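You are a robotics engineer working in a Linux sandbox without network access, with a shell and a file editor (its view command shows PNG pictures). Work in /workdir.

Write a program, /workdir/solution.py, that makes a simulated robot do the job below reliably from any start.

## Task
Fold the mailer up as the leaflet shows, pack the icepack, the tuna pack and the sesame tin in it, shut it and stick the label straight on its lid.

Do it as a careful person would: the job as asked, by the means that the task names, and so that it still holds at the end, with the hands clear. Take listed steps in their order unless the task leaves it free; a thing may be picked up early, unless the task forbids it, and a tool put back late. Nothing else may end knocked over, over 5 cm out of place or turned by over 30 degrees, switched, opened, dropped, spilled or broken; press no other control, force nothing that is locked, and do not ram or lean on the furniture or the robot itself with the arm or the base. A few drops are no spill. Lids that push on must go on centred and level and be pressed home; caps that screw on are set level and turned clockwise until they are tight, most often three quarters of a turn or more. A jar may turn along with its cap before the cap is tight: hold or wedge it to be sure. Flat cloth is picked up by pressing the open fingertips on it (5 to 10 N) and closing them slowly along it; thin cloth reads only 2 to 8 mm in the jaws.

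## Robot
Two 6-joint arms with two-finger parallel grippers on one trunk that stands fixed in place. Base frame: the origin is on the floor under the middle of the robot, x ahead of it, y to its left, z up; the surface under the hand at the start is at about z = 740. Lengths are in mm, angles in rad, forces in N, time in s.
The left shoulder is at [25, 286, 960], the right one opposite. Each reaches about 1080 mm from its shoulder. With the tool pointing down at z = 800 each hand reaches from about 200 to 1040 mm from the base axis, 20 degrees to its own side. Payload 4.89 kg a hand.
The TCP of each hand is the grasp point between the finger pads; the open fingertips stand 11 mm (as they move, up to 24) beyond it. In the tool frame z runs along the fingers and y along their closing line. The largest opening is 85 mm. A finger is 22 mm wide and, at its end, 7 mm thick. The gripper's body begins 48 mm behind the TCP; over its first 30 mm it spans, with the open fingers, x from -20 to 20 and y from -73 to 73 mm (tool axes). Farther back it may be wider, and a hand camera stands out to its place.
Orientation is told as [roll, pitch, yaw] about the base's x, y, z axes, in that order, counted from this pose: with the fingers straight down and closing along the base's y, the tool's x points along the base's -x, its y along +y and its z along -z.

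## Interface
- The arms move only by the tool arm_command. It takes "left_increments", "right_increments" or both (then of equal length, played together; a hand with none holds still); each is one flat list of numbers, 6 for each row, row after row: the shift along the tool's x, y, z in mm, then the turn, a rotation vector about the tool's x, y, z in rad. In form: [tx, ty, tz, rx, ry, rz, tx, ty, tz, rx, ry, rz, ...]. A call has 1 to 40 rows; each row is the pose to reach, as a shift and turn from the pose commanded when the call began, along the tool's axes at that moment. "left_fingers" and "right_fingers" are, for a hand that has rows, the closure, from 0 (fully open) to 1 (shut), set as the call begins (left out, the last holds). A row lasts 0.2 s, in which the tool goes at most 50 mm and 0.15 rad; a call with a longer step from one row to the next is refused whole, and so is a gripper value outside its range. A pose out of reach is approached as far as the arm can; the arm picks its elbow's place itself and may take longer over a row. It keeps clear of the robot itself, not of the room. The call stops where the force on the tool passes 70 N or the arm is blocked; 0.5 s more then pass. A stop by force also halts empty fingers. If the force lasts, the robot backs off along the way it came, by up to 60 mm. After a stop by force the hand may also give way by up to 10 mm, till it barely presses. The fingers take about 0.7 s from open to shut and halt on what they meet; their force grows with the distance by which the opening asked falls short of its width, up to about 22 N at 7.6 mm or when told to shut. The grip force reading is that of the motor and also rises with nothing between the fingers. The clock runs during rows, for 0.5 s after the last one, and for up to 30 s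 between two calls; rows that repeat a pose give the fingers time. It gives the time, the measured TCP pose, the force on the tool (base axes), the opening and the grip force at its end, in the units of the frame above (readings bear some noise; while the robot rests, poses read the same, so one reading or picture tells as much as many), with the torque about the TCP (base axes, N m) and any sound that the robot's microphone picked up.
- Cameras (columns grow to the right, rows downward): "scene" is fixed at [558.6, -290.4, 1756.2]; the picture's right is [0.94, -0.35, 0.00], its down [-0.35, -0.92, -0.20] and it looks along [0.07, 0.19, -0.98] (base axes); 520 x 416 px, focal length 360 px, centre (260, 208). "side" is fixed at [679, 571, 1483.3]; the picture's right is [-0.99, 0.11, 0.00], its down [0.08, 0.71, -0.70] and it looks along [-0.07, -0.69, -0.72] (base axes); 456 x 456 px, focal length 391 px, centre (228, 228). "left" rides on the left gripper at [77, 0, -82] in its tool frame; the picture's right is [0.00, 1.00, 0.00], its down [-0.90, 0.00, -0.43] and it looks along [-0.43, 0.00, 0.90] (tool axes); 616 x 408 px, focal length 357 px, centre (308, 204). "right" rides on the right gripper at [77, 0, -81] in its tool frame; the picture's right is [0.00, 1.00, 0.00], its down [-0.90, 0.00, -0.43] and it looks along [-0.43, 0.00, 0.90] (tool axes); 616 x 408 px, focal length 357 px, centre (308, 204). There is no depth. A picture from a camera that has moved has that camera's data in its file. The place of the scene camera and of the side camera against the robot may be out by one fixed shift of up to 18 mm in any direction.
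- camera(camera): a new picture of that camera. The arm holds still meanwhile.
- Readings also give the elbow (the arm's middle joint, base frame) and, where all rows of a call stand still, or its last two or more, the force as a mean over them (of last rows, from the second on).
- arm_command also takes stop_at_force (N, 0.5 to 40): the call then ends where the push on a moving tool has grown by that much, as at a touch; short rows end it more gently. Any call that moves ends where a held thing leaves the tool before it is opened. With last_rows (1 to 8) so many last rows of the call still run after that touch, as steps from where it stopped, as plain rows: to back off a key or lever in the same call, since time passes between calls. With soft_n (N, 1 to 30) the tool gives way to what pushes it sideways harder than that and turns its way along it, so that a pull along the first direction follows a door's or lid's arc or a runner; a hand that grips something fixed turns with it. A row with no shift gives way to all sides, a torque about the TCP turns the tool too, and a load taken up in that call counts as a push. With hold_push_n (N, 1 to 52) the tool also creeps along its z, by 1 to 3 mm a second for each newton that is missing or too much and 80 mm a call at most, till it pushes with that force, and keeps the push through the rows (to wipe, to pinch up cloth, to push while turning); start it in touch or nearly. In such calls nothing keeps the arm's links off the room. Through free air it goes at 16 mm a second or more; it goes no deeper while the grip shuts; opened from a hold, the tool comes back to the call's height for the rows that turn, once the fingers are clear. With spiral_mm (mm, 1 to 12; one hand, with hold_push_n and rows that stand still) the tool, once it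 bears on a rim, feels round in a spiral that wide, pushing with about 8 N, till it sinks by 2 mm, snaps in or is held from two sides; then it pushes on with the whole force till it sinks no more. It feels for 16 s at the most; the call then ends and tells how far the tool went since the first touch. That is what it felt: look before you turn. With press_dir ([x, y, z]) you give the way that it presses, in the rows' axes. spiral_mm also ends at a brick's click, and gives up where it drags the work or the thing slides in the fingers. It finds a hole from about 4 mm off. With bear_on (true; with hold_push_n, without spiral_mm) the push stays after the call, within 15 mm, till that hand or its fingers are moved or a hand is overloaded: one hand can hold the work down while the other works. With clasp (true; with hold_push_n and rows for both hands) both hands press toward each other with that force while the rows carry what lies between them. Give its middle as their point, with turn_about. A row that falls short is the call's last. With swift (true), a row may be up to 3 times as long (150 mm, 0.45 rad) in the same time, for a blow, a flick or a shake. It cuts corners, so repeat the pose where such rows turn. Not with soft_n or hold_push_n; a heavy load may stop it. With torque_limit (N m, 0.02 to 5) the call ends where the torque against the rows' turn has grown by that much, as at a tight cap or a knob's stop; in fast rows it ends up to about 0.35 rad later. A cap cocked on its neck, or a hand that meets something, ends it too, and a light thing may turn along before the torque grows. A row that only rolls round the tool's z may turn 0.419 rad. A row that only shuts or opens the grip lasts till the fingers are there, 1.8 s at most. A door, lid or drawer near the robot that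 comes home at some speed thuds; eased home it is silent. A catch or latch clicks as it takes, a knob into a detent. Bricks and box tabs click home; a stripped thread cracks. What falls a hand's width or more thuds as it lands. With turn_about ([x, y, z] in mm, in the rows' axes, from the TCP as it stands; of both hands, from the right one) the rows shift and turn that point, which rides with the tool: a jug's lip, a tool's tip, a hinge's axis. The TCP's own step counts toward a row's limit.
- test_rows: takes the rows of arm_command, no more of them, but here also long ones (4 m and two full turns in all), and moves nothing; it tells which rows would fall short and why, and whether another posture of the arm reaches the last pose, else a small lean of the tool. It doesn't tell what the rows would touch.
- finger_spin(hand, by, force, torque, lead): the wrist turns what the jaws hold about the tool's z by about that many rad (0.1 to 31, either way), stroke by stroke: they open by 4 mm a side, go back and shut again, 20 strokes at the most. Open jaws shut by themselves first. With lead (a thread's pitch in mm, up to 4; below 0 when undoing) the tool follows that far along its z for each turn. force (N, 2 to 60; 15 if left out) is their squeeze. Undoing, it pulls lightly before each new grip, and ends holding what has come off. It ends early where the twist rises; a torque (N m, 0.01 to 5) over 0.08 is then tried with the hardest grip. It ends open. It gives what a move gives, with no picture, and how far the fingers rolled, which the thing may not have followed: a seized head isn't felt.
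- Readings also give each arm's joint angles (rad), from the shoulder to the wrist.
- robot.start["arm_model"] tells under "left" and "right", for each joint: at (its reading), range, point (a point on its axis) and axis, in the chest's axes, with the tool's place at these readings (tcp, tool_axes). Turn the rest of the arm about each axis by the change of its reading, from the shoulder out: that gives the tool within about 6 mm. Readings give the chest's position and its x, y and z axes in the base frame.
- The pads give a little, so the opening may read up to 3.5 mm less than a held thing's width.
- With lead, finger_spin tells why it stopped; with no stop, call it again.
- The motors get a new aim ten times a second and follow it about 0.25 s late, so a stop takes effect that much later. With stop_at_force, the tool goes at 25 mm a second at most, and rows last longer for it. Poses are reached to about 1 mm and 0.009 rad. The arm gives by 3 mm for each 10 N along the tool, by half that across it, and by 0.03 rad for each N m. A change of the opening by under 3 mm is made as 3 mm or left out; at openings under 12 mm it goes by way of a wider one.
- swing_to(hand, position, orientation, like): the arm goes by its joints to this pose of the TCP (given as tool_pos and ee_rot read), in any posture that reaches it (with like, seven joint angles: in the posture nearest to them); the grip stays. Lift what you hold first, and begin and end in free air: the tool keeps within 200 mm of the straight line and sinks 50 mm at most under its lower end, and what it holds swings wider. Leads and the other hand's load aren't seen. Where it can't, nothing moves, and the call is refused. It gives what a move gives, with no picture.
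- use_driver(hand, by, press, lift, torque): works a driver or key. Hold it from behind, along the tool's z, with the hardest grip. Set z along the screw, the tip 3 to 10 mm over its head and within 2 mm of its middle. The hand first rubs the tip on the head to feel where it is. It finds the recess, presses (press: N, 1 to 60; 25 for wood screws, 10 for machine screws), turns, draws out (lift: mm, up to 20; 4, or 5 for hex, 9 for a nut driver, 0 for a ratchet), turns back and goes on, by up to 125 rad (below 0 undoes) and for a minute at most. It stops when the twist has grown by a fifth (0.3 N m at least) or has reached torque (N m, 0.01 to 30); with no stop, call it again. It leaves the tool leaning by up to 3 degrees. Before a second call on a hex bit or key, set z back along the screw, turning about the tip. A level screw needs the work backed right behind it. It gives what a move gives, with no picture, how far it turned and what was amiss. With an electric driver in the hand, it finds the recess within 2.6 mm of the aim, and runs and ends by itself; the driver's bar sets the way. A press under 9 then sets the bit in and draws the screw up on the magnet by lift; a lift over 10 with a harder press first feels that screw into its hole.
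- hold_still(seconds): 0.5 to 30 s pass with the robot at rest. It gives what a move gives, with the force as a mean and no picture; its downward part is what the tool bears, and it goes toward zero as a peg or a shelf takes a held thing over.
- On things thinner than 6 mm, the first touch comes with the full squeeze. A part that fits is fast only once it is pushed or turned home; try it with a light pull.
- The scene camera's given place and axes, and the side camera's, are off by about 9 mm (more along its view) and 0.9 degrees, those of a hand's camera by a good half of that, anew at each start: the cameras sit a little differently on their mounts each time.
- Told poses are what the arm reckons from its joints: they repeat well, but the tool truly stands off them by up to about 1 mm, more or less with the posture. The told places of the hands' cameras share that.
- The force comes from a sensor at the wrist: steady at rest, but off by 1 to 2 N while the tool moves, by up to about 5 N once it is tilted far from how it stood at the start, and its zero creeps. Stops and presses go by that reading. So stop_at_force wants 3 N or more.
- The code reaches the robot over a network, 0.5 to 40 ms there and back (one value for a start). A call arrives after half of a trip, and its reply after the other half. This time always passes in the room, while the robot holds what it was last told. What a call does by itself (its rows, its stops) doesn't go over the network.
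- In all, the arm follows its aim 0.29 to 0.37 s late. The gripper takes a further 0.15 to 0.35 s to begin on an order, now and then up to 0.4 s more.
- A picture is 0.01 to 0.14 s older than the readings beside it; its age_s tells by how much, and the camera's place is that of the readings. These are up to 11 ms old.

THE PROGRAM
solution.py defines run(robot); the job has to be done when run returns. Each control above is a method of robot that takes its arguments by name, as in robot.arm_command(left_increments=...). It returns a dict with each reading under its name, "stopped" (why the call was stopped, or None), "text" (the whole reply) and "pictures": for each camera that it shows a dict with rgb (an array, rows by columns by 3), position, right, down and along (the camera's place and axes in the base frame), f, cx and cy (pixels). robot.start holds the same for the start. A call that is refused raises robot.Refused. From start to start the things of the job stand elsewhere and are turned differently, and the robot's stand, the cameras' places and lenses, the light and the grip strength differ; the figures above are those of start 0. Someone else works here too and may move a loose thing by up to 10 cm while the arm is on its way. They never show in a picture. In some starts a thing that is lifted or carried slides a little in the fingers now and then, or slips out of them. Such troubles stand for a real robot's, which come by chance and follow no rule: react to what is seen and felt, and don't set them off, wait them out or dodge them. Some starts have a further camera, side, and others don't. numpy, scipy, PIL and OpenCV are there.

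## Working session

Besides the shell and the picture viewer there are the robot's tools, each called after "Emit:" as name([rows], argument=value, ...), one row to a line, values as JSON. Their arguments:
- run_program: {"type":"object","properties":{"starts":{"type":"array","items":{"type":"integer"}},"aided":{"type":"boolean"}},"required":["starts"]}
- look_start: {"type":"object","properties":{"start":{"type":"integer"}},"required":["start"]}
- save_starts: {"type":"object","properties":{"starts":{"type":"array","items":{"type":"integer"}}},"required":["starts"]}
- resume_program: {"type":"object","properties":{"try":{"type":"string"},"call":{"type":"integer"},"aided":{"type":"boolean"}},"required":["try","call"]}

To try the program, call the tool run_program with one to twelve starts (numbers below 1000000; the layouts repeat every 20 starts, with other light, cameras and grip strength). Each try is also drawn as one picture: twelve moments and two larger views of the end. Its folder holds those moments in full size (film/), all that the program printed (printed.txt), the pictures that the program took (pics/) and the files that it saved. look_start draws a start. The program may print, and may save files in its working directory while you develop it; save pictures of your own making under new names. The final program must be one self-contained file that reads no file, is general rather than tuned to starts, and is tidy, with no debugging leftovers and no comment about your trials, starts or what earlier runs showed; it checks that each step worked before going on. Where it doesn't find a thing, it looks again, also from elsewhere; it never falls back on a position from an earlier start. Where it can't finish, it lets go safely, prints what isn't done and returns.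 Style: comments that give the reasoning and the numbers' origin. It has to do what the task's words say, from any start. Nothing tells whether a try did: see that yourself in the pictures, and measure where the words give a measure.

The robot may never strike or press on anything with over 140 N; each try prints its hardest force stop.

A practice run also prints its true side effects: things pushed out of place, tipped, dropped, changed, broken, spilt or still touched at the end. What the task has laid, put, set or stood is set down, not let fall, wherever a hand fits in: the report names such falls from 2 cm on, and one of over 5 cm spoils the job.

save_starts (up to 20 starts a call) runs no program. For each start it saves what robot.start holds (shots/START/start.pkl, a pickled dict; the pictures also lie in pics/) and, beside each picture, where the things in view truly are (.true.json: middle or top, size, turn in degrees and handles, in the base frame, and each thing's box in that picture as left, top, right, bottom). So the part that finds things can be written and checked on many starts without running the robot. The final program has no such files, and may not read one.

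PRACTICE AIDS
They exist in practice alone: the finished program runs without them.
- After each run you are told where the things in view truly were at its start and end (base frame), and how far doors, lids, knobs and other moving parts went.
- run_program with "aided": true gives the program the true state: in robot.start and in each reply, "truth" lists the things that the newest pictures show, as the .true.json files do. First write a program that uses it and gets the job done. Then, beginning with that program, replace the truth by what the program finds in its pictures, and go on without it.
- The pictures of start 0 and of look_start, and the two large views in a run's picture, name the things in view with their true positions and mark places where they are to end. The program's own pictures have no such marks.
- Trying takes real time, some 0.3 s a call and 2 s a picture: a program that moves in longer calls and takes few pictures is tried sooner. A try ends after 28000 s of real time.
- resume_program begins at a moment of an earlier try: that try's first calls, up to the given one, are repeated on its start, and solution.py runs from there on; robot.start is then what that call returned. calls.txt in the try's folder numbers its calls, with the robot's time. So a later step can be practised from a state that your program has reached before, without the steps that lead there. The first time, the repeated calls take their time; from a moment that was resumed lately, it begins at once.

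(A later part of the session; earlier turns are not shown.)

```bash
cd /workdir && cat src/70_job2.py
```

```text
    # ------------------------------------------------------------ packing

    def pick_up(self, good, off_centre, slant):
        """Take the good across its width, by the top 7 mm of its sides."""
        worker = self.worker
        for _ in range(3):
            known = self.goods[good]
            self.arms.frame = Frame(known._replace(yaw=0), -1)
            worker.move(camera_at((0, -10, 270), (0, 0, 20), EY), gap=good.width + 16, dwell=1)
            self.goods[good] = place = find_good([worker.view()], good, TRAY_FLOOR + GOOD_HEIGHT)
            require(place, f"the {good.name} isn't where it was")
            if place.distance(known, 0) < 30:
                break
        # Of the two ways round, the one that keeps the wrist's last joint well within its range.
        yaw = 0 if good.round else wrap(place.yaw + 45, 180) + 45
        self.arms.frame = Frame(place._replace(yaw=yaw), -1)
        axes, tips = lean(0, -slant, -EY), between_tips(good.width)

        def grasp(z):
            return tip_at((0, -off_centre, z), axes, tips)

        worker.move(grasp(125), grasp(32), dwell=1)
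        # The fingertips feel for what the good lies on: the tray, or the table.
        worker.move(grasp(-1), step=3, stop_at_force=3)
        ground = worker.point(foremost(axes, -UP, worker.gap, EX))[2]
        require(ground < 11, f"a finger landed on top of the {good.name}")
        worker.move(grasp(np.clip(ground + 10, 9, 13)), step=4, dwell=1)
        worker.grip(good.width - 8)
        self.carrying = True
        worker.move(grasp(30), grasp(125), step=25)

    def check_grip(self, good):
        self.carrying = abs(self.worker.gap - good.width) < 5
        require(self.carrying, f"the {good.name} isn't in the fingers")

    def pack(self, good):
        """Stack the good in the middle of the mailer; side by side the three leave no room for fingers."""
        worker, layer = self.worker, GOODS.index(good)
        require(self.goods[good], f"the {good.name} was not found")
        # The knuckles meet the walls with the fingertips still 35 mm up. So the lowest good is held
        # near one end, with the other end hanging down to the floor.
        off_centre, slant = (38, 17) if layer == 0 else (0, 0)
        self.pinch_front_wall()
        self.pick_up(good, off_centre, slant)
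        self.take_sides(worker.side)

        def over(x, y, z):
            return tip_at((x, y, z), lean(0, 0, -EY), between_tips(good.width))

        # Round the lid's wing, which juts out to 139 mm, and in from the side.
        x, y, _ = worker.aim.position
        round_wing = [shifted(worker.aim, EY * min(-250 - y, 0))] * bool(x > 0) + [over(-20, min(y, -250), 125)]
        for path in ([worker.aim], round_wing, [over(-5, -off_centre, 125)],
                     [over(0, -off_centre, 110), over(0, -off_centre, 56)]):
            worker.move(*path, step=25, dwell=1)
            self.check_grip(good)
        worker.move(over(0, -off_centre, (33, 28, 42)[layer]), step=2, stop_at_force=3)
        worker.shift(UP * (1 if layer else 3), dwell=1)
        worker.grip(good.width + 4, dwell=3)
        self.carrying = False
        worker.move(over(0, -off_centre, 90), over(-10, -off_centre, 170), step=20)
        self.release_front_wall()

    def is_packed(self, good):
        """Look into the mailer, and if the good isn't there, find out where it is."""
        def inside(place):
            return bool(place) and all(abs(self.mailer.place.from_base(place.origin)[:2]) < (45, 75))

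        self.worker.move(camera_at((-20, -50, 300), (0, -15, 20), EY), dwell=1)
        place = find_good([self.worker.view()], good, CARD + GOOD_HEIGHT * (GOODS.index(good) + 1))
        self.stand_by()
        if not inside(place):
            self.goods[good] = place = find_good(self.look_over_table(520), good, TRAY_FLOOR + GOOD_HEIGHT)
            self.look()
        return inside(place)

    # ------------------------------------------------------------ shutting

    @property
    def lid_angle(self):
        """Counted from upright, toward shut."""
        return self.mailer.folds["back"] + self.mailer.folds["lid"] - 90

    def fold_tuck_flap(self):
        """Pinch the flap from its side and turn it to 122 degrees; it then stays at about 60."""
        worker, lid, start = self.worker, self.lid_angle, self.mailer.folds.get("tuck", 0)

        def pinch(a, back=0):
            axes = lean(0, -45, -EY)
            pose = tip_at(vec(0, -42, 135) - axes[:, 2] * back, axes, between_tips(3))
            # Taking the lid back with the last of the turn leaves the gripper room over the walls.
            return with_lid(lid - np.interp(a, (66, 122), (0, 22)), swung(pose, UP * 100, -EY, a))

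        self.pinch_front_wall()
        worker.move(shifted(pinch(start, 70), vec(-25, -30, 0)), pinch(start, 70), gap=45)
        worker.move(pinch(start), step=20, dwell=1)
        worker.grip(0)
        require(1.5 < worker.gap < 5, "the tuck flap isn't in the fingers")
        worker.move(*map(pinch, steps(start, 122, 7)), dwell=2)
        worker.move(*map(pinch, steps(115, 66, 7)), dwell=1)
        worker.grip(30, dwell=2)
        worker.move(pinch(66, 70))
        self.release_front_wall()

    def fold_wing(self):
        """Turn the wing as far as a pinch can, then squeeze it against the lid; it then stays square."""
        worker, lid, hinge = self.worker, self.lid_angle, vec(0, -79, 0)
        start, axes = self.mailer.folds.get(f"{worker.side} wing", 0), lean(0, -70, -UP)

        def pinch(a, back=0):
            steep = lean(0, -62, -UP)
            pose = tip_at(hinge + (0, -32, 52) - steep[:, 2] * back, steep, between_tips(3))
            return with_lid(lid, swung(pose, hinge, -UP, a))

        def push(a, gap=55, away=0):
            # The front finger pushes, and the other one comes to lie behind the lid.
            along, inward = vec(-sin(a), -cos(a), 0), vec(-cos(a), sin(a), 0)
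            contact = foremost(axes, inward, gap, -EX)
            point = hinge + along * 47 - inward * CARD / 2 - EY * away + UP * (58 + contact[0] * axes[2, 0])
            return with_lid(lid, tip_at(point, axes, contact))

        self.pinch_front_wall(WING_SWEEP)
        worker.move(tip_at((40, -215, 210), lean(15, -42, vec(-1, -0.7, 0))), gap=45)
        if start < 45:
            worker.move(pinch(start, 60))
            worker.move(pinch(start), step=20, dwell=1)
            worker.grip(0)
            require(1.5 < worker.gap < 5, "the wing isn't in the fingers")
            worker.move(*map(pinch, steps(start, 120, 7.5)), dwell=2)
            worker.move(*map(pinch, steps(113, 64, 7)), dwell=1)
            worker.grip(30, dwell=2)
            worker.move(pinch(64, 65))
        worker.move(pinch(30, 75), push(50, away=50), gap=55)
        worker.move(*map(push, range(50, 131, 10)), step=12)
        for a, gap in ((145, 43), (157, 31), (164, 20)):
            worker.move(push(a, gap), gap=gap, step=5, dwell=1)
        squeeze = tip_at(hinge + (-4.5, 48, 62), axes, between_tips(12) - EX * 9)
        worker.move(with_lid(lid, squeeze), gap=12, step=3, dwell=3)
        worker.move(push(150, 35), gap=35, step=5, dwell=1)
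        worker.move(*map(push, (130, 115, 100, 85)), push(85, away=70), gap=55, step=15)
        worker.move(tip_at((20, -230, 170), lean(0, -45)))
        self.release_front_wall()

    def hold_side_wall(self):
        """The holder presses on the outer half of its side wall's top, which the lid leaves free."""
        axes, tips = lean(0, 25, EY), between_tips(64) - EX * 4.5
        poses = [tip_at((-5, y, z), axes, tips) for y, z in ((110, 124), (90, 82), (90, 73.5))]
        self.holder.move(poses[0], gap=64)
        self.check_unmoved()
        self.holder.move(poses[1], dwell=1)
        self.holder.move(poses[2], step=4)
        self.holder.push(38, -UP, dwell=8, bear_on=True)

    def shut_lid(self):
        """Bring the lid down, with its flap bent in far enough to pass behind the front wall."""
        worker, start = self.worker, min(self.lid_angle, 60)

        def on_lid(a, radius):
            return LID_HINGE + turn(-EY, a) @ (CARD / 2, 0, radius)

        def from_behind(a, away=CARD / 2):
            axes, face = turn(EY, max(14 - a, 0)) @ lean(0, np.interp(a, (-35, 60), (-58, -30))), turn(-EY, a)
            return touching(LID_HINGE + face @ (away, -35, 76), axes, -face[:, 0])

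        def rear_finger(a, slant, gap=FULL_GAP, radius=82):
            axes, point = lean(slant, 0, -EY), on_lid(a, radius)
            rearward = axes[:, 1] * np.sign(axes[0, 1])
            # While the lid is steeper than the finger, it is the lid's end that touches the pad.
            point += rearward * max((on_lid(a, 101.5) - point) @ rearward, 0)
            return tip_at(point, axes, pad_end(axes, gap, EX))

        def astride(a, tuck, down_lid, down_flap):
            # One fingertip on the lid and one on the flap, that far from the crease between them.
            rear = on_lid(a, 100 - down_lid)
            front = LID_HINGE + turn(-EY, a) @ (UP * 100 + turn(-EY, tuck) @ (CARD / 2, 0, down_flap))
            gap, slope = np.linalg.norm(rear - front), np.degrees(np.arctan2(*(rear - front)[::-2]))
            return tip_at((rear + front) / 2, lean(-slope, 0, -EY), between_tips(gap)), gap

        self.hold_side_wall()
        behind = from_behind(start, 14)
        worker.move(tip_at((60, -220, 190), lean(25, -60)), shifted(behind, vec(15, -80, 40)), behind, gap=0)
        # Pushed to 70 degrees the lid stays at about 35, where the fingers can come down astride it.
        worker.move(*map(from_behind, steps(start, 70, 7)), step=15, dwell=1)
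        worker.move(*map(from_behind, steps(63, 25, 8)), from_behind(25, 30), step=15, dwell=1)
        worker.move(shifted(rear_finger(30, 10), UP * 45), gap=FULL_GAP)
        worker.move(*(rear_finger(a, 12) for a in (30, 37, 43)), step=15, dwell=1)
        for slant, gap, radius in ((12, 72, 78), (10, 62, 74)):
            worker.move(rear_finger(43, slant, gap, radius), gap=gap, step=4, dwell=1)
        for bend in ((85, 28, 44), (103, 32, 42), (118, 35, 40)):
            pose, gap = astride(43, *bend)
            worker.move(pose, gap=gap, step=5, dwell=1)
        worker.move(*(astride(a, 118, 35, 40)[0] for a in (47, 51, 55)), astride(61, 112, 35, 38)[0], step=5, dwell=1)
        # The flap's end is now behind the front wall, and the front finger lets it go.
        for a, slant, gap, radius in ((62, -5, 60, 66), (63, 3, FULL_GAP, 68)):
            worker.move(rear_finger(a, slant, gap, radius), gap=gap, step=5, dwell=1)
        worker.move(*(rear_finger(a, 3, radius=70) for a in range(66, 91, 4)), step=6, dwell=1)
        for _ in range(3):
            if worker.force[2] < 12:
                worker.shift(-UP * 2, dwell=2)
        worker.shift(UP * 60, step=8)
        self.lift_holder()

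    def is_shut(self):
        """A flap that has missed the opening would slant out in front of the wall."""
        return self.lid_angle > 84 and self.lid_angle + self.mailer.folds["tuck"] > 173

    # ------------------------------------------------------------ labelling

    def look_at_label(self):
        """Aim the frame at the label on its feeder, as seen from right above it."""
        worker = self.worker
        for attempt in range(4):
            known = self.label
            self.arms.frame = Frame(known._replace(yaw=0), 1)
            worker.move(camera_at((0, -5, 310), (0, -35, FEEDER_HEIGHT), -EY), gap=0, dwell=1)
            views = [worker.view()]
            rough = search_label(views, known._replace(yaw=0), 130)
            middle, axes, support = fit_label(views, rough.to_base(UP * (FEEDER_HEIGHT + 2)), rough.axes,
                                              (10, 10, 1, 1, 3, 8))
            self.label = Place(*middle[:2], np.degrees(np.arctan2(-axes[0, 1], axes[1, 1])))
            if support < 0.5:
                self.label = search_label(self.look_over_table(480 + 40 * attempt), Place(700, 0, 0), 620)
            elif self.label.distance(known, 0) < 30:
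                self.arms.frame = Frame(self.label, 1)
                return
        raise Setback("the label was not found")

    def peel_label(self):
        """Pinch the edge that juts out of the feeder, and lift the label off."""
        worker, gap = self.worker, 16
        edge = vec(LABEL_BITE - 23, 0, FEEDER_HEIGHT)

        def lower_finger(x, z, opening=gap):
            return tip_at(edge + (x, 0, z), LABEL_GRIP, pad_end(LABEL_GRIP, opening, -UP))

        self.look_at_label()
        worker.move(shifted(lower_finger(-25, -6), vec(-20, 0, 70)), lower_finger(-25, -6), gap=gap, dwell=2)
        worker.move(lower_finger(0, -6), lower_finger(-1, 2), step=5, dwell=1)
        worker.move(lower_finger(1, 7, 0), gap=0, step=3, dwell=4)
        worker.move(lower_finger(0, 18, 0), lower_finger(-15, 45, 0), lower_finger(-15, 90, 0), step=8)

    def stick_label(self):
        """Lay the label down from its far edge on, and hold it there while the fingers draw out."""
        worker, holder, free = self.worker, self.holder, 46 - LABEL_BITE
        self.peel_label()
        self.take_sides(worker.side)
        # The label droops 2 degrees more than the fingers dip.
        touch = vec(23 - free * cos(LABEL_DIP + 2), LABEL_Y, LID_TOP - 1 + free * sin(LABEL_DIP + 2))
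        laid = vec(LABEL_BITE - 21.5, LABEL_Y, LID_TOP + 6)
        worker.move(tip_at(touch + (0, -150, 70), LABEL_GRIP), dwell=1)
        self.look(hands=[holder])
        self.arms.move({worker: [tip_at(touch + UP * 40, LABEL_GRIP)],
                        holder: [camera_at((25, 80, 310), (5, LABEL_Y - 20, 125), -EY)]}, dwell=2)
        view = holder.view()
        self.mailer, _ = fit_mailer([view], self.mailer)
        self.take_sides(worker.side)
        slip = self.label_slip(view)

        def held(point, on_tool=SHUT_TIP):
            position, axes = tip_at(point, LABEL_GRIP, on_tool)
            return Pose(position - axes @ slip.axes.T @ slip.position, axes @ slip.axes.T)

        worker.move(held(touch + UP * 40), held(touch + UP * 6), dwell=2)
        worker.move(held(touch), held((touch + laid) / 2 - EX * 2), held(laid), step=3, dwell=2)
        holder.move(*(touching((x, LABEL_Y, LID_TOP + z), lean(25, 10, EY)) for x, z in ((30, 68), (13, 11), (13, 1))),
                    step=20)
        holder.push(7, -UP, dwell=8, bear_on=True)
        worker.move(held(laid + UP * 2, pad_end(LABEL_GRIP, 12, -UP)), gap=12, step=3, dwell=3)
        worker.shift((-20, 0, 4), step=2, dwell=1)
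        worker.move(shifted(worker.aim, vec(-15, -50, 70)), self.lookout(worker))
        self.lift_holder()
        self.press_label()

    def label_slip(self, view):
        """How the label is shifted and turned from its planned place in the fingers, in tool axes."""
        position, tool = self.worker.measured
        middle, axes = SHUT_TIP + UP * (23 - LABEL_BITE), np.column_stack([UP, EX, EY])
        seen, seen_axes, support = fit_label([view], position + tool @ middle, tool @ axes, (4, 4, 1, 1, 3, 5))
        require(support > 0.4, "the label isn't in the fingers")
        long_side = seen_axes[:, 1] @ tool
        spin = turn(EY, np.degrees(np.arctan2(-long_side[2], long_side[0])))
        return Pose((seen - position) @ tool * (1, 0, 1) - spin @ middle, spin)

    def press_label(self):
        """Dab the label down all over; wiping would drag the mailer along. 4 mm of give make about 6 N."""
        spots = [(x, LABEL_Y + y * (-1) ** i) for i, x in enumerate((17, 6, -6, -17)) for y in (-34, -11, 11, 34)]
        self.holder.move(*(touching((x, y, LID_TOP + z), lean(0, 0, EY)) for x, y in spots for z in (7, -4, -4, -4, 7, 7)))
        self.holder.shift(UP * 60)

    def is_labelled(self):
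        self.worker.move(camera_at((-30, LABEL_Y, 300), (0, LABEL_Y, LID_TOP)), dwell=1)
        place = self.mailer.place
        goal = place.to_base((0, LABEL_Y, LID_TOP))
        middle, axes, support = fit_label([self.worker.view()], goal, place.axes, (10, 10, 1, 1, 1, 8))
        self.stand_by()
        return support > 0.5 and np.linalg.norm(middle - goal) < 12 and abs(axes[:, 1] @ place.axes[:, 0]) < sin(5)

    # ------------------------------------------------------------ the order of work

    def back_off(self):
        """Set down what is carried, let go, and draw both hands up and away."""
        for hand in (self.worker, self.holder):
            with suppress(Setback):
                hand.relax()
                if self.carrying and hand is self.worker:
                    hand.shift(UP * (9 - hand.point()[2]), step=3, stop_at_force=3)
                if hand.point()[2] < 250:
                    hand.grip(hand.gap + 12, dwell=3)
                    hand.shift(UP * 25 - hand.aim.axes[:, 2] * 50, step=15)
                    hand.shift(UP * max(250 - hand.point()[2], 0))
        self.carrying = False

    def achieve(self, side, action, folds, slack=0, also=None, check=None, attempts=3):
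        """Do a step, with that side's hand as the worker, until the cameras show its effect."""
        trouble = "it didn't stay"
        for _ in range(attempts):
            self.take_sides(side)
            try:
                action()
            except Setback as setback:
                trouble = setback
                self.back_off()
            self.take_sides(side)
            self.look({**folds, **(also or {})})
            bent = all(abs(self.mailer.folds[name] - angle) < slack for name, angle in folds.items())
            if bent and (not check or check()):
                return
        raise Setback(trouble)

    def latch(self, creases):
        self.mailer = self.mailer.folded(dict.fromkeys(creases, 90))
        self.latched.update(creases)

    def fold_up(self):
        first, _ = self.first_place()
        self.take_sides(first)
        self.look()
        # Overbending a wall splays its ears, which meet the flat side panels.
        self.achieve(first, self.fold_back_wall, {"back": 93}, 9, also={"left back ear": -28, "right back ear": -28})
        self.achieve(first, self.fold_front_wall, {"front": 85}, 12, also={"left front ear": -11, "right front ear": -11})
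        for side in (first, OTHER[first]):
            self.achieve(side, self.fold_ears, {f"{side} front ear": 85, f"{side} back ear": 85}, 18)
        for side in ("right", "left"):
            self.achieve(side, self.fold_side_wall, {f"{side} {part}": 90 for part in ("outer", "top", "inner")}, 15)
            # A latched side holds itself and both long walls square, more surely than a camera can tell.
            self.latch(["front", "back"] + [f"{side} {part}" for part in ("front ear", "back ear", "outer", "top", "inner")])

    def pack_all(self):
        self.achieve("left", self.bend_lid_back, {"lid": -34}, 12)
        for good in GOODS:
            self.achieve("left", partial(self.pack, good), {}, check=partial(self.is_packed, good), attempts=6)

    def shut(self):
        self.achieve("left", self.fold_tuck_flap, {"tuck": 62}, 15)
        for side in ("left", "right"):
            self.achieve(side, self.fold_wing, {f"{side} wing": 92}, 12)
        self.achieve("right", self.shut_lid, {"lid": 91, "tuck": 88}, 16, check=self.is_shut)
        self.latch(["lid", "tuck", "left wing", "right wing"])

    def label_lid(self):
        self.achieve("right", self.stick_label, {}, check=self.is_labelled)


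def run(robot):
    job = Job(robot)
    stages = {"finding the things": job.prepare, "folding": job.fold_up, "packing": job.pack_all,
              "shutting": job.shut, "labelling": job.label_lid}
    for index, stage in enumerate(stages.values()):
        try:
            stage()
        except (Setback, robot.Refused) as trouble:
            job.back_off()
            print(f"Stopped: {trouble}. Not done: {', '.join(list(stages)[index:])}.")
            return
    print("The mailer is folded, packed, shut and labelled.")
```

```bash
cd /workdir && cat src/30_vision.py; cat dev/build; cat dev/sum
```

```text
# ---------------------------------------------------------------- pictures

def sample(image, pixels):
    """The image at these (column, row) positions, interpolated; 0 outside of it."""
    flat = np.reshape(pixels, (-1, pixels.shape[-2], 2)).astype(np.float32)
    values = cv2.remap(np.asarray(image, np.float32), flat, None, cv2.INTER_LINEAR)
    return values.reshape(pixels.shape[:-1])


def square(size):
    return np.ones((size, size), np.uint8)


def contours(mask):
    return cv2.findContours(np.uint8(mask), cv2.RETR_EXTERNAL, cv2.CHAIN_APPROX_SIMPLE)[0]


class View:
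    """A hand camera's picture with its colour classes, which ignore how bright it is.

    mount is the camera's error on its mount: a shift and a turn in its own axes.
    """

    def __init__(self, camera, picture, mount):
        self.camera, self.mount = camera, mount
        self.told_position = np.array(picture["position"], float)
        told = np.array([picture["right"], picture["down"], picture["along"]], float).T
        self.told_axes = Rotation.from_matrix(told).as_matrix()
        self.focal, self.middle = picture["f"], vec(picture["cx"], picture["cy"]) - 0.5
        self.rgb = np.asarray(picture["rgb"], np.float32)
        self.smooth = cv2.GaussianBlur(self.rgb, (0, 0), 0.7) + 1
        self.hue, self.saturation, _ = cv2.split(cv2.cvtColor(self.smooth / 256, cv2.COLOR_RGB2HSV))
        red, _, blue = cv2.split(self.smooth)
        self.card = self.has_hue(220, 16, 0.3)
        self.card_patches = cv2.connectedComponents(cv2.morphologyEx(np.uint8(self.card), cv2.MORPH_OPEN, square(3)))[1]
        # Table and floor: what is warm in colour, wider than the card's brown cut edges, and not
        # enclosed as the packed goods are.
        patches = cv2.connectedComponents(cv2.morphologyEx(np.uint8(red > 1.2 * blue + 4), cv2.MORPH_OPEN, square(7)))[1]
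        self.warm = np.isin(patches, np.r_[patches[0], patches[-1], patches[:, 0], patches[:, -1]]) & (patches > 0)
        wood = self.warm & self.has_hue(33, 11, 0.2)
        self.wood_hue = np.median(self.hue[wood]) if wood.any() else 33
        # Wood and the cut edges cancel out of this, so that it measures the blue cover.
        share = np.median(blue[self.warm] / red[self.warm]) if self.warm.any() else 0.5
        self.blue = self.rgb[..., 2] - share * self.rgb[..., 0]

    def has_hue(self, hue, spread, saturation):
        return (abs(wrap(self.hue - hue)) < spread) & (self.saturation > saturation)

    def pose(self, mount=None):
        mount = self.mount if mount is None else mount
        return self.told_position + self.told_axes @ mount[:3], self.told_axes @ turn(mount[3:], 1)

    def project(self, points, mount=None):
        position, axes = self.pose(mount)
        ahead = (points - position) @ axes
        return self.focal * ahead[..., :2] / np.maximum(ahead[..., 2:], 10) + self.middle

    def from_above(self, image, xs, ys, height):
        """The image as a map of the level plane at that height, indexed by x, then y."""
        grid = np.stack(np.meshgrid(xs, ys, [TABLE + height], indexing="ij"), -1)[:, :, 0]
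        return sample(image, self.project(grid))

    def silhouette(self, frames):
        """The pixels that the mailer covers."""
        mask = np.zeros(self.card.shape, np.uint8)
        for name, (axes, shift) in frames.items():
            for z in (0, CARD):
                corners = np.array([(x, y, z) for x, y in PANELS[name].outline]) @ axes.T + shift
                cv2.fillPoly(mask, [np.round(self.project(corners) * 16).astype(np.int32)], 1, shift=4)
        return mask


def find_edges(inside, outside, cover, pixels, normals, reach):
    """Along each normal, the nearest step from an inside to an outside pixel (nan where none).

    The step is placed to a fraction of a pixel by summing the cover over 3 px to either side.
    """
    offsets = np.arange(-reach - 3, reach + 3.1, 0.5)
    lines = pixels[:, None] + offsets[:, None] * normals[:, None]
    is_step = (sample(inside, lines)[:, :-12] > 0.9) & (sample(outside, lines)[:, 12:] > 0.9)
    windows = np.lib.stride_tricks.sliding_window_view(sample(cover, lines), 13, axis=1)
    high, low = windows[..., :2].mean(-1), windows[..., -2:].mean(-1)
    beyond = (windows.mean(-1) - (high + low) / 2) / np.maximum(high - low, 1) * 6.5
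    found = np.where(is_step & (abs(beyond) < 0.6), offsets[6:-6] + beyond, np.inf)
    nearest = found[np.arange(len(found)), abs(found).argmin(1)]
    return np.where(np.isfinite(nearest), nearest, np.nan)


def solve_step(residuals, values, prior, spread, scale):
    """One Gauss-Newton step that discounts residuals well over scale, held to a prior."""
    errors = residuals(values)
    slopes = np.array([(residuals(values + d) - errors) / 0.01 for d in 0.01 * np.eye(len(values))]).T
    # Neighbouring points share their errors, so each counts as if it were good to only 1.5 px.
    weighted = slopes.T / (1 + (errors / scale) ** 2) ** 2 / 1.5 ** 2
    normal = weighted @ slopes + np.diag(spread ** -2.0)
    return values - np.linalg.solve(normal, weighted @ errors + (values - prior) / spread ** 2)


def scan(votes, around, reach, swing):
    """The place, within that reach and swing, whose points gather the most votes.

    votes lists (view, image of votes, points in the thing's frame).
    """
    shifts = np.array([(x, y, 0) for x in steps(-reach, reach, 12) for y in steps(-reach, reach, 12)])
    votes = [(view, cv2.GaussianBlur(np.float32(image), (0, 0), 3), points) for view, image, points in votes]
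    best = -np.inf, around
    for yaw in around.yaw + steps(-swing, swing, 6):
        turned = around._replace(yaw=yaw)
        scores = sum(sample(image, view.project(turned.to_base(points) + shifts[:, None])).mean(1)
                     for view, image, points in votes)
        dx, dy, _ = shifts[scores.argmax()]
        best = max(best, (scores.max(), Place(around.x + dx, around.y + dy, wrap(yaw))))
    return best[1]


# ---------------------------------------------------------------- finding the mailer

def outline_edges(view, frames, reach):
    """Points on the mailer's silhouette, with the card-to-table edges seen near them."""
    names, points, pixels, normals = [], [], [], []
    for name, (axes, shift) in frames.items():
        rim, outward = RIMS[name]
        rim = rim + UP * CARD * (axes[:, 2] @ (view.pose()[0] - shift) > 0)
        at, ahead, out = (view.project((rim + d) @ axes.T + shift) for d in (0, np.cross(UP, outward), outward))
        normal = (ahead - at)[:, ::-1] * (1, -1)
        normal *= np.sign(np.sum(normal * (out - at), axis=1, keepdims=True))
        names += [name] * len(rim)
        points.append(rim)
        pixels.append(at)
        normals.append(normal / (np.linalg.norm(normal, axis=1, keepdims=True) + 1e-9))
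    names, points, pixels, normals = np.array(names), *map(np.vstack, (points, pixels, normals))
    offsets = find_edges(view.card, view.warm, view.blue, pixels, normals, reach)
    # The cut edge beside a face is at most the card's thickness wide.
    distance = np.linalg.norm(view.pose()[0] - frames["floor"][1])
    beyond = pixels + normals * (2 + CARD * view.focal / distance)
    keep = np.isfinite(offsets) & (sample(view.silhouette(frames), beyond) < 0.1)
    return names[keep], points[keep], (pixels + normals * offsets[:, None])[keep], normals[keep]


def fit_mailer(views, guess, loose=None, mounts=None):
    """Fit the mailer's outline to the pictures.

    loose maps the creases that may differ from the guess to their spread. With mounts, the
    cameras' errors are fitted too, and updated in place. Returns the mailer and how many
    outline points bear it out.
    """
    loose, mounts = loose or {}, mounts or {}
    prior = np.r_[guess.place, 0, 0, 0, [guess.folds.get(name, 0) for name in loose], np.zeros(6 * len(mounts))]
    tilt = (1.0, 0.3, 0.7) if guess.folds else (0.01, 0.01, 0.01)
    spread = np.r_[20, 20, 8, tilt, list(loose.values()), [5, 5, 5, 0.6, 0.6, 0.6] * len(mounts)]
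    values = np.concatenate([prior[:6 + len(loose)], *mounts.values()])

    def unpack(v):
        mailer = Mailer(Place(*v[:3]), guess.folds, tuple(v[3:6])).folded(dict(zip(loose, v[6:])))
        return mailer, dict(zip(mounts, v[6 + len(loose):].reshape(-1, 6)))

    def residuals(v):
        mailer, trial_mounts = unpack(v)
        frames, errors = mailer.frames(), []
        for view, (names, points, seen, normals) in zip(views, pairs):
            placed = points.copy()
            for name in set(names):
                placed[names == name] = points[names == name] @ frames[name][0].T + frames[name][1]
            errors.append(np.sum((view.project(placed, trial_mounts.get(view.camera)) - seen) * normals, axis=1))
        return np.concatenate(errors)

    for reach in (24, 18, 12, 8, 5, 3, 3):
        frames = unpack(values)[0].frames()
        pairs = [outline_edges(view, frames, reach) for view in views]
        for _ in range(2):
            values = solve_step(residuals, values, prior, spread, reach / 2)
        for camera, mount in unpack(values)[1].items():
            mounts[camera][:] = mount
    return unpack(values)[0], int(np.sum(abs(residuals(values)) < 1.2))


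def search_mailer(views, guess, reach, swing):
    """The guess, moved to where it lies on the most blue and the least wood."""
    frames = panel_frames(guess.folds)
    points = np.vstack([FACES[name] @ axes.T + shift for name, (axes, shift) in frames.items()])
    votes = [(view, view.card - 2.0 * view.warm, points) for view in views]
    return guess._replace(place=scan(votes, guess.place, reach, swing))


def mismatch(views, mailer):
    """Card that sticks out of the mailer's silhouette plus wood inside of it, as a share of its area."""
    frames, wrong, area = mailer.frames(), 0, 1
    for view in views:
        mask, patches = view.silhouette(frames), view.card_patches
        inner, outside = cv2.erode(mask, square(5)) > 0, cv2.dilate(mask, square(5)) == 0
        own = np.bincount(patches[inner], minlength=patches.max() + 1) > 50
        wrong += np.count_nonzero(own[patches[outside & (patches > 0)]]) + np.count_nonzero(view.warm & inner)
        area += np.count_nonzero(mask)
    return wrong / area


def search_folds(views, guess, creases):
    """The guess, with each of these creases in turn at the angle that suits the pictures best."""
    for name in creases:
        expected, lowest = guess.folds.get(name, 0), -3 if PANELS[name].parent == "floor" else -90
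        # A small charge on each degree keeps a panel that hides in the silhouette at its expected angle.
        angle = min((a for a in expected + np.arange(-140, 100, 5) if a > lowest),
                    key=lambda a: 2e-5 * abs(a - expected) + mismatch(views, guess.folded({name: a})))
        guess = guess.folded({name: angle})
    return guess


# ---------------------------------------------------------------- finding the other things

# Sizes as measured from above, and the hues of the goods' tops.
Good = namedtuple("Good", "name length width hue round")
GOODS = [
    Good("icepack", 105, 52, (188, 15), False),
    Good("tuna pack", 100, 48, (357, 11), False),
    Good("sesame tin", 50, 50, (48, 12), True),
]
GOOD_HEIGHT, TRAY_FLOOR = 16, 4
LABEL_OUTLINE = [(-23, -45), (23, -45), (23, 45), (-23, 45)]
FEEDER_HEIGHT = 75


def find_good(views, good, top):
    """The place of a good whose top is at that height, with yaw along its length, or None."""
    found = []
    # Strong colour alone sets the tin off from the wood, but gloss can pale the tops.
    for view, saturation in product(views, (0.6, 0.45, 0.3)):
        x, y, z = view.pose()[0]
        xs, ys = x + np.arange(-500, 600), y + np.arange(-600, 600)
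        coloured = view.has_hue(*good.hue, saturation) & (abs(view.hue - view.wood_hue) > 5)
        mask = np.uint8(view.from_above(coloured, xs, ys, top) > 0.5)
        # Closing the gaps that print and stickers leave makes the top one patch.
        for contour in contours(cv2.morphologyEx(mask, cv2.MORPH_CLOSE, square(7))):
            (j, i), (a, b), angle = cv2.minAreaRect(contour)
            place = Place(xs[0] + i, ys[0] + j, wrap(90 * (a > b) - angle, 180))
            misfit = max(abs(max(a, b) - good.length), abs(min(a, b) - good.width))
            if misfit < 13 and cv2.contourArea(contour) > 0.4 * a * b:
                # The steeper the view, the less the sides add to the patch.
                found.append((misfit + 10 * np.hypot(place.x - x, place.y - y) / (z - TABLE), place))
    return min(found)[1] if found else None


def search_label(views, around, reach):
    """Where a white patch of the label's size has the feeder's grey top behind it and wood in front."""
    label = face_points(LABEL_OUTLINE, 14) * (1, 1, 0) + UP * FEEDER_HEIGHT
    feeder = np.array([(x, y, FEEDER_HEIGHT) for x in (32, 57, 82, 107) for y in (-48, -16, 16, 48)])
    beside = np.array([(x, y, FEEDER_HEIGHT) for x in (-45, 20, 80, 145) for y in (-90, -30, 30, 90)
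                       if abs(y) > 60 or abs(x - 50) > 90])
    votes = []
    for view in views:
        # In the blue channel the label is over twice as bright as wood, and the feeder at most as bright.
        white = np.clip(2 * np.log2(view.smooth[..., 2] / np.median(view.smooth[..., 2][view.warm])) - 1, -1, 1)
        grey = view.saturation < 0.3
        # The shut fingers, grey too, come in 10 degrees below the picture's middle and widen from there.
        rows, columns = np.indices(grey.shape)
        clear = abs(columns - view.middle[0]) > 45 + 0.9 * (rows - view.middle[1] - 0.18 * view.focal)
        votes += [(view, clear * np.where(grey, white, -1), label), (view, clear * np.where(grey, -white, -1), feeder),
                  (view, clear * np.where(view.warm, 0.5, -0.5), beside)]
    return scan(votes, around, reach, 60)


def fit_label(views, middle, axes, spread):
    """Fit the label's outline, from this guess with these spreads of shift and turn in its axes.

    Returns its middle, its axes and the share of its outline that bears them out.
    """
    rim, outward = rim_points(LABEL_OUTLINE, 4)

    def placed(v, points):
        return middle + (points @ turn(v[3:], 1).T + v[:3]) @ axes.T

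    def paper_edges(view, reach):
        pixels = view.project(placed(values, rim))
        normals = view.project(placed(values, rim + outward)) - pixels
        normals /= np.linalg.norm(normals, axis=1, keepdims=True)
        # The weakest channel is high on white alone. The print is filled in, as the margin encloses it.
        white = view.rgb.min(axis=2)
        paper = np.percentile(sample(white, view.project(placed(values, rim * 0.7))), 85)
        patch = np.uint8((white > 0.68 * paper) & (view.saturation < 0.27))
        cv2.drawContours(patch, contours(patch), -1, 1, -1)
        cover = np.where(cv2.erode(patch, square(3)), paper, np.minimum(white, paper))
        offsets = find_edges(patch, 1 - patch, cover, pixels, normals, reach)
        keep = np.isfinite(offsets)
        return rim[keep], (pixels + normals * offsets[:, None])[keep], normals[keep]

    def residuals(v):
        return np.concatenate([np.sum((view.project(placed(v, points)) - seen) * normals, axis=1)
                               for view, (points, seen, normals) in zip(views, pairs)])

    values = np.zeros(6)
    for reach in (24, 16, 10, 5, 3, 3):
        pairs = [paper_edges(view, reach) for view in views]
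        for _ in range(2):
            values = solve_step(residuals, values, np.zeros(6), np.array(spread, float), reach / 2)
    support = np.sum(abs(residuals(values)) < 1.5) / len(rim) / len(views)
    return placed(values, np.zeros(3)), axes @ turn(values[3:], 1), support


#!/bin/bash
# build [truth|dev|final] [extra file]
cd /workdir
case $1 in
 final) cat src/*.py > solution.py;;
 truth) (cat src/*.py dev/tail.py; echo "TRUST_TRUTH = True"; [ -n "$2" ] && cat $2) > solution.py;;
 *) (cat src/*.py dev/tail.py; echo "TRUST_TRUTH = False"; [ -n "$2" ] && cat $2) > solution.py;;
esac
python3 -c "import runpy; runpy.run_path('solution.py'); print('loads')"
#!/bin/bash
# sum [run prefix]: the odd things in each log of that batch
cd /workdir; p=${1:-$(ls -d runs/* | tail -1 | sed 's/runs.//; s/_.*//')}
for d in runs/${p}*; do echo "#### $d"; python3 - $d <<'PY'
import sys,re
step=''; out=[]
for l in open(sys.argv[1]+'/log.txt'):
    l=l.rstrip()
    if l.startswith('=='): step=l; continue
    odd='SETBACK' in l or 'Traceback' in l or 'Error' in l or ('STOP' in l and 'stopped at a touch' not in l and 'held thing' not in l and 'grown' not in l) or 'seen=False' in l or 'thud' in l or 'Stopped' in l
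    if 'look@' in l:
        m=re.search(r'misfit=([\d.]+) ([\d.]+)s',l); odd|=float(m[1])>0.008
        e=re.search(r'err\[([^\]]*)\]',l)
        if e: e=[abs(float(x)) for x in e[1].split()]; odd|=max(e[:2])>2.5 or e[2]>1.2
        odd|=any(abs(int(a)-int(b))>9 for a,b in re.findall(r'=(-?\d+)\((-?\d+)\)',l))
    if odd:
        if step: print(step); step=''
        print(l[:200])
PY
done
```

Emit:
run_program(starts=[20,21,24,25], aided=true)

```text
start 20: the program ran to its end; ended at 888 s after 460 calls; force stops 0; side effects: kit tray was pushed out of place; picture: runs/055_start20/film.png
truly, at the start (base frame, mm): mailer middle [672.0, -151.0, 741.0], turned -91.0 degrees; icepack middle [584.0, 214.0, 752.0], turned 107.0 degrees; mailer inside top [676.0, -151.0, 743.0], turned -91.0 degrees; tuna pack middle [743.0, 262.0, 752.0], turned 107.0 degrees; sesame tin middle [664.0, 238.0, 752.0], turned 107.0 degrees; label middle [756.0, -445.0, 815.0], turned -79.0 degrees; mailer right inner wall middle [668.0, -350.0, 741.0], turned to -0.0 degrees (shut 90.0, open 0.0); mailer right wall top middle [669.0, -313.0, 741.0], turned to -0.0 degrees (shut 90.0, open 0.0); mailer right front ear middle [585.0, -257.0, 741.0], turned to -0.0 degrees (shut 90.0, open 0.0); mailer right outer wall middle [669.0, -275.0, 741.0], turned to -0.0 degrees (shut 90.0, open 0.0); mailer right back ear middle [755.0, -261.0, 741.0], turned to 0.0 degrees (shut 90.0, open 0.0); goods tray middle [664.0, 238.0, 744.0], turned 107.0 degrees; label feeder middle [815.0, -434.0, 777.0], turned -79.0 degrees; mailer front wall middle [586.0, -149.0, 741.0], turned to 0.0 degrees (shut 90.0, open 0.0); mailer back wall middle [759.0, -153.0, 741.0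], turned to -0.0 degrees (shut 90.0, open 0.0); mailer right lid wing middle [841.0, -258.0, 741.0], turned to 0.0 degrees (shut 90.0, open 0.0)
truly, at the end (base frame, mm): mailer middle [569.0, -84.0, 741.0], turned -93.0 degrees; icepack middle [571.0, -77.0, 751.0], turned 87.0 degrees; mailer inside top [573.0, -84.0, 743.0], turned -93.0 degrees; tuna pack middle [572.0, -82.0, 767.0], turned 88.0 degrees; sesame tin middle [571.0, -81.0, 783.0], turned 81.0 degrees; label middle [568.0, -106.0, 811.0], turned -93.0 degrees; mailer right wall top middle [565.0, -169.0, 812.0], turned to 87.6 degrees (shut 90.0, open 0.0); mailer left wall top middle [574.0, 1.0, 812.0], turned to 88.8 degrees (shut 90.0, open 0.0); mailer right lid wing middle [567.0, -160.0, 784.0], turned to 91.9 degrees (shut 90.0, open 0.0); mailer left lid wing middle [575.0, -8.0, 784.0], turned to 92.0 degrees (shut 90.0, open 0.0); mailer right front ear middle [536.0, -167.0, 775.0], turned to 89.5 degrees (shut 90.0, open 0.0); mailer left front ear middle [545.0, 3.0, 775.0], turned to 89.4 degrees (shut 90.0, open 0.0); mailer right outer wall middle [564.0, -172.0, 777.0], turned to 89.6 degrees (shut 90.0, open 0.0); mailer left outer wall middle [574.0, 5.0, 777.0], turned to 89.6 degrees (shut 90.0, open 0.0); mailer right inner wall middle [565.0, -165.0, 778.0], turned to 91.8 degrees (shut 90.0, open 0.0); mailer left inner wall middle [573.0, -2.0, 778.0], turned to 90.7 degrees (shut 90.0, open 0.0)
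truly, parts that move: mailer right inner wall turns from 90 (shut) to 0 (open) degrees: -0 at the start, -0 to 109 on the way, 91.8 at the end; mailer right wall top turns from 90 (shut) to 0 (open) degrees: -0 at the start, -0 to 93 on the way, 87.6 at the end; mailer right front ear turns from 90 (shut) to 0 (open) degrees: -0 at the start, -26.7 to 158.7 on the way, 89.5 at the end; mailer right outer wall turns from 90 (shut) to 0 (open) degrees: -0 at the start, -0.1 to 90.3 on the way, 89.6 at the end; mailer right back ear turns from 90 (shut) to 0 (open) degrees: 0 at the start, -42.6 to 157.4 on the way, 89.5 at the end; mailer front wall turns from 90 (shut) to 0 (open) degrees: 0 at the start, 0 to 148.8 on the way, 89.3 at the end; mailer back wall turns from 90 (shut) to 0 (open) degrees: -0 at the start, -0 to 152.8 on the way, 91.1 at the end; mailer right lid wing turns from 90 (shut) to 0 (open) degrees: 0 at the start, 0 to 169.8 on the way, 91.9 at the end
The mailer is folded, packed, shut and labelled.

start 21: the program ran to its end; ended at 886 s after 450 calls; force stops 0; side effects: none; picture: runs/055_start21/film.png
truly, at the start (base frame, mm): mailer middle [594.0, -74.0, 741.0], turned -103.0 degrees; icepack middle [756.0, 193.0, 752.0], turned -156.0 degrees; mailer inside top [598.0, -75.0, 743.0], turned -103.0 degrees; tuna pack middle [688.0, 345.0, 752.0], turned -156.0 degrees; sesame tin middle [722.0, 269.0, 752.0], turned -156.0 degrees; label middle [624.0, -446.0, 815.0], turned -108.0 degrees; goods tray middle [722.0, 269.0, 744.0], turned -156.0 degrees; mailer right outer wall middle [567.0, -195.0, 741.0], turned to -0.0 degrees (shut 90.0, open 0.0); mailer right front ear middle [488.0, -161.0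, 741.0], turned to -0.0 degrees (shut 90.0, open 0.0); mailer right wall top middle [559.0, -232.0, 741.0], turned to -0.0 degrees (shut 90.0, open 0.0); mailer left inner wall middle [638.0, 120.0, 741.0], turned to -0.0 degrees (shut 90.0, open 0.0); mailer front wall middle [510.0, -55.0, 741.0], turned to 0.0 degrees (shut 90.0, open 0.0); mailer right inner wall middle [551.0, -269.0, 741.0], turned to -0.0 degrees (shut 90.0, open 0.0); mailer right back ear middle [654.0, -198.0, 741.0], turned to 0.0 degrees (shut 90.0, open 0.0); mailer back wall middle [679.0, -93.0, 741.0], turned to -0.0 degrees (shut 90.0, open 0.0); mailer left wall top middle [630.0, 84.0, 741.0], turned to -0.0 degrees (shut 90.0, open 0.0)
truly, at the end (base frame, mm): mailer middle [505.0, -42.0, 741.0], turned -90.0 degrees; icepack middle [507.0, -39.0, 751.0], turned 90.0 degrees; mailer inside top [509.0, -42.0, 743.0], turned -90.0 degrees; tuna pack middle [507.0, -42.0, 767.0], turned 90.0 degrees; sesame tin middle [507.0, -40.0, 783.0], turned -155.0 degrees; label middle [506.0, -65.0, 811.0], turned -90.0 degrees; mailer right wall top middle [504.0, -127.0, 812.0], turned to 89.4 degrees (shut 90.0, open 0.0); mailer left wall top middle [505.0, 43.0, 811.0], turned to 93.3 degrees (shut 90.0, open 0.0); mailer left lid wing middle [508.0, 34.0, 784.0], turned to 91.3 degrees (shut 90.0, open 0.0); mailer right lid wing middle [507.0, -118.0, 784.0], turned to 91.9 degrees (shut 90.0, open 0.0); mailer left front ear middle [476.0, 43.0, 775.0], turned to 89.5 degrees (shut 90.0, open 0.0); mailer right front ear middle [475.0, -127.0, 775.0], turned to 89.5 degrees (shut 90.0, open 0.0); mailer left outer wall middle [505.0, 46.0, 777.0], turned to 89.6 degrees (shut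 90.0, open 0.0); mailer right outer wall middle [504.0, -131.0, 777.0], turned to 89.6 degrees (shut 90.0, open 0.0); mailer right inner wall middle [504.0, -123.0, 777.0], turned to 90.1 degrees (shut 90.0, open 0.0); mailer left inner wall middle [505.0, 39.0, 777.0], turned to 86.1 degrees (shut 90.0, open 0.0)
truly, parts that move: mailer right outer wall turns from 90 (shut) to 0 (open) degrees: -0 at the start, -0.1 to 90.3 on the way, 89.6 at the end; mailer right front ear turns from 90 (shut) to 0 (open) degrees: -0 at the start, -27.8 to 158.8 on the way, 89.5 at the end; mailer right wall top turns from 90 (shut) to 0 (open) degrees: -0 at the start, -0 to 91.3 on the way, 89.4 at the end; mailer left inner wall turns from 90 (shut) to 0 (open) degrees: -0 at the start, -0 to 108.5 on the way, 86.1 at the end; mailer front wall turns from 90 (shut) to 0 (open) degrees: 0 at the start, 0 to 149.3 on the way, 89.3 at the end; mailer right inner wall turns from 90 (shut) to 0 (open) degrees: -0 at the start, -0 to 108.9 on the way, 90.1 at the end; mailer right back ear turns from 90 (shut) to 0 (open) degrees: 0 at the start, -44.3 to 157.3 on the way, 89.5 at the end; mailer back wall turns from 90 (shut) to 0 (open) degrees: -0 at the start, -0 to 153.4 on the way, 91.1 at the end
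The mailer is folded, packed, shut and labelled.

start 24: the program ran to its end; ended at 944 s after 462 calls; force stops 0; side effects: none; picture: runs/055_start24/film.png
truly, at the start (base frame, mm): mailer middle [613.0, 96.0, 741.0], turned -90.0 degrees; icepack middle [690.0, 543.0, 752.0], turned -6.0 degrees; mailer inside top [617.0, 96.0, 743.0], turned -90.0 degrees; tuna pack middle [673.0, 378.0, 752.0], turned -6.0 degrees; sesame tin middle [681.0, 461.0, 752.0], turned -6.0 degrees; label middle [685.0, -226.0, 815.0], turned -86.0 degrees; mailer right front ear middle [527.0, -11.0, 741.0], turned to -0.0 degrees (shut 90.0, open 0.0); mailer right outer wall middle [612.0, -27.0, 741.0], turned to -0.0 degrees (shut 90.0, open 0.0); mailer right wall top middle [612.0, -66.0, 741.0], turned to -0.0 degrees (shut 90.0, open 0.0); mailer right inner wall middle [612.0, -103.0, 741.0], turned to -0.0 degrees (shut 90.0, open 0.0); mailer left inner wall middle [615.0, 296.0, 741.0], turned to -0.0 degrees (shut 90.0, open 0.0); mailer right back ear middle [698.0, -12.0, 741.0], turned to 0.0 degrees (shut 90.0, open 0.0); mailer left front ear middle [529.0, 205.0, 741.0], turned to -0.0 degrees (shut 90.0, open 0.0); mailer front wall middle [527.0, 97.0, 741.0], turned to 0.0 degrees (shut 90.0, open 0.0); mailer left wall top middle [615.0, 258.0, 741.0], turned to -0.0 degrees (shut 90.0, open 0.0); mailer left outer wall middle [615.0, 220.0, 741.0], turned to -0.0 degrees (shut 90.0, open 0.0)
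truly, at the end (base frame, mm): mailer middle [517.0, 0.0, 741.0], turned -91.0 degrees; icepack middle [518.0, 7.0, 751.0], turned -90.0 degrees; mailer inside top [521.0, 0.0, 743.0], turned -91.0 degrees; tuna pack middle [518.0, 0.0, 767.0], turned -90.0 degrees; sesame tin middle [518.0, 2.0, 783.0], turned -7.0 degrees; label middle [517.0, -23.0, 811.0], turned -90.0 degrees; mailer right wall top middle [515.0, -85.0, 812.0], turned to 86.8 degrees (shut 90.0, open 0.0); mailer left wall top middle [518.0, 85.0, 811.0], turned to 91.2 degrees (shut 90.0, open 0.0); mailer left lid wing middle [520.0, 76.0, 784.0], turned to 91.9 degrees (shut 90.0, open 0.0); mailer right front ear middle [486.0, -85.0, 775.0], turned to 89.5 degrees (shut 90.0, open 0.0); mailer right lid wing middle [518.0, -75.0, 784.0], turned to 93.6 degrees (shut 90.0, open 0.0); mailer left front ear middle [489.0, 86.0, 775.0], turned to 89.5 degrees (shut 90.0, open 0.0); mailer left outer wall middle [518.0, 89.0, 777.0], turned to 89.6 degrees (shut 90.0, open 0.0); mailer right outer wall middle [515.0, -88.0, 777.0], turned to 89.6 degrees (shut 90.0, open 0.0); mailer right inner wall middle [515.0, -81.0, 778.0], turned to 92.6 degrees (shut 90.0, open 0.0); mailer left inner wall middle [518.0, 81.0, 777.0], turned to 88.2 degrees (shut 90.0, open 0.0)
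truly, parts that move: mailer right front ear turns from 90 (shut) to 0 (open) degrees: -0 at the start, -28.8 to 159.3 on the way, 89.5 at the end; mailer right outer wall turns from 90 (shut) to 0 (open) degrees: -0 at the start, -0.1 to 90.3 on the way, 89.6 at the end; mailer right wall top turns from 90 (shut) to 0 (open) degrees: -0 at the start, -0 to 90.7 on the way, 86.8 at the end; mailer right inner wall turns from 90 (shut) to 0 (open) degrees: -0 at the start, -0 to 109.1 on the way, 92.6 at the end; mailer left inner wall turns from 90 (shut) to 0 (open) degrees: -0 at the start, -0 to 108.1 on the way, 88.2 at the end; mailer right back ear turns from 90 (shut) to 0 (open) degrees: 0 at the start, -43.8 to 159.6 on the way, 89.5 at the end; mailer left front ear turns from 90 (shut) to 0 (open) degrees: -0 at the start, -28.8 to 159.4 on the way, 89.5 at the end; mailer front wall turns from 90 (shut) to 0 (open) degrees: 0 at the start, 0 to 149.7 on the way, 89.3 at the end
The mailer is folded, packed, shut and labelled.

start 25: the program ran to its end; ended at 780 s after 454 calls; force stops 0; side effects: kit rub on the floor; kit rub was dropped, not set down; picture: runs/055_start25/film.png
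truly, at the start (base frame, mm): mailer middle [632.0, -77.0, 741.0], turned -73.0 degrees; icepack middle [742.0, 299.0, 752.0], turned -161.0 degrees; mailer inside top [635.0, -76.0, 743.0], turned -73.0 degrees; tuna pack middle [687.0, 455.0, 752.0], turned -161.0 degrees; sesame tin middle [714.0, 377.0, 752.0], turned -161.0 degrees; label middle [657.0, -388.0, 815.0], turned -95.0 degrees; goods tray middle [714.0, 377.0, 744.0], turned -161.0 degrees; mailer right wall top middle [679.0, -232.0, 741.0], turned to -0.0 degrees (shut 90.0, open 0.0); mailer right inner wall middle [690.0, -267.0, 741.0], turned to -0.0 degrees (shut 90.0, open 0.0); mailer right outer wall middle [668.0, -195.0, 741.0], turned to -0.0 degrees (shut 90.0, open 0.0); mailer right back ear middle [744.0, -155.0, 741.0], turned to 0.0 degrees (shut 90.0, open 0.0); label feeder middle [717.0, -393.0, 777.0], turned -95.0 degrees; mailer right front ear middle [582.0, -205.0, 741.0], turned to -0.0 degrees (shut 90.0, open 0.0); mailer right lid wing middle [825.0, -125.0, 741.0], turned to 0.0 degrees (shut 90.0, open 0.0); mailer back wall middle [714.0, -52.0, 741.0], turned to -0.0 degrees (shut 90.0, open 0.0); mailer left inner wall middle [573.0, 114.0, 741.0], turned to -0.0 degrees (shut 90.0, open 0.0)
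truly, at the end (base frame, mm): 
truly, parts that move: mailer right wall top turns from 90 (shut) to 0 (open) degrees: -0 at the start, -0 to 97.1 on the way, 93.3 at the end; mailer right inner wall turns from 90 (shut) to 0 (open) degrees: -0 at the start, -0 to 108.7 on the way, 86.1 at the end; mailer right outer wall turns from 90 (shut) to 0 (open) degrees: -0 at the start, -0.1 to 90.3 on the way, 89.6 at the end; mailer right back ear turns from 90 (shut) to 0 (open) degrees: 0 at the start, -48.5 to 158.7 on the way, 89.5 at the end; mailer right front ear turns from 90 (shut) to 0 (open) degrees: -0 at the start, -29.4 to 160 on the way, 89.5 at the end; mailer right lid wing turns from 90 (shut) to 0 (open) degrees: 0 at the start, 0 to 7.1 on the way, 1.1 at the end; mailer back wall turns from 90 (shut) to 0 (open) degrees: -0 at the start, -0 to 154.4 on the way, 89.4 at the end; mailer left inner wall turns from 90 (shut) to 0 (open) degrees: -0 at the start, -0 to 108.8 on the way, 86.5 at the end
  !! SETBACK the sesame tin isn't in the fingers
  !! SETBACK the sesame tin isn't in the fingers
  !! SETBACK the sesame tin isn't in the fingers
  !! SETBACK the sesame tin was not found
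  !! SETBACK the sesame tin was not found
  !! SETBACK the sesame tin was not found
Stopped: the sesame tin was not found. Not done: packing, shutting, labelling.
```

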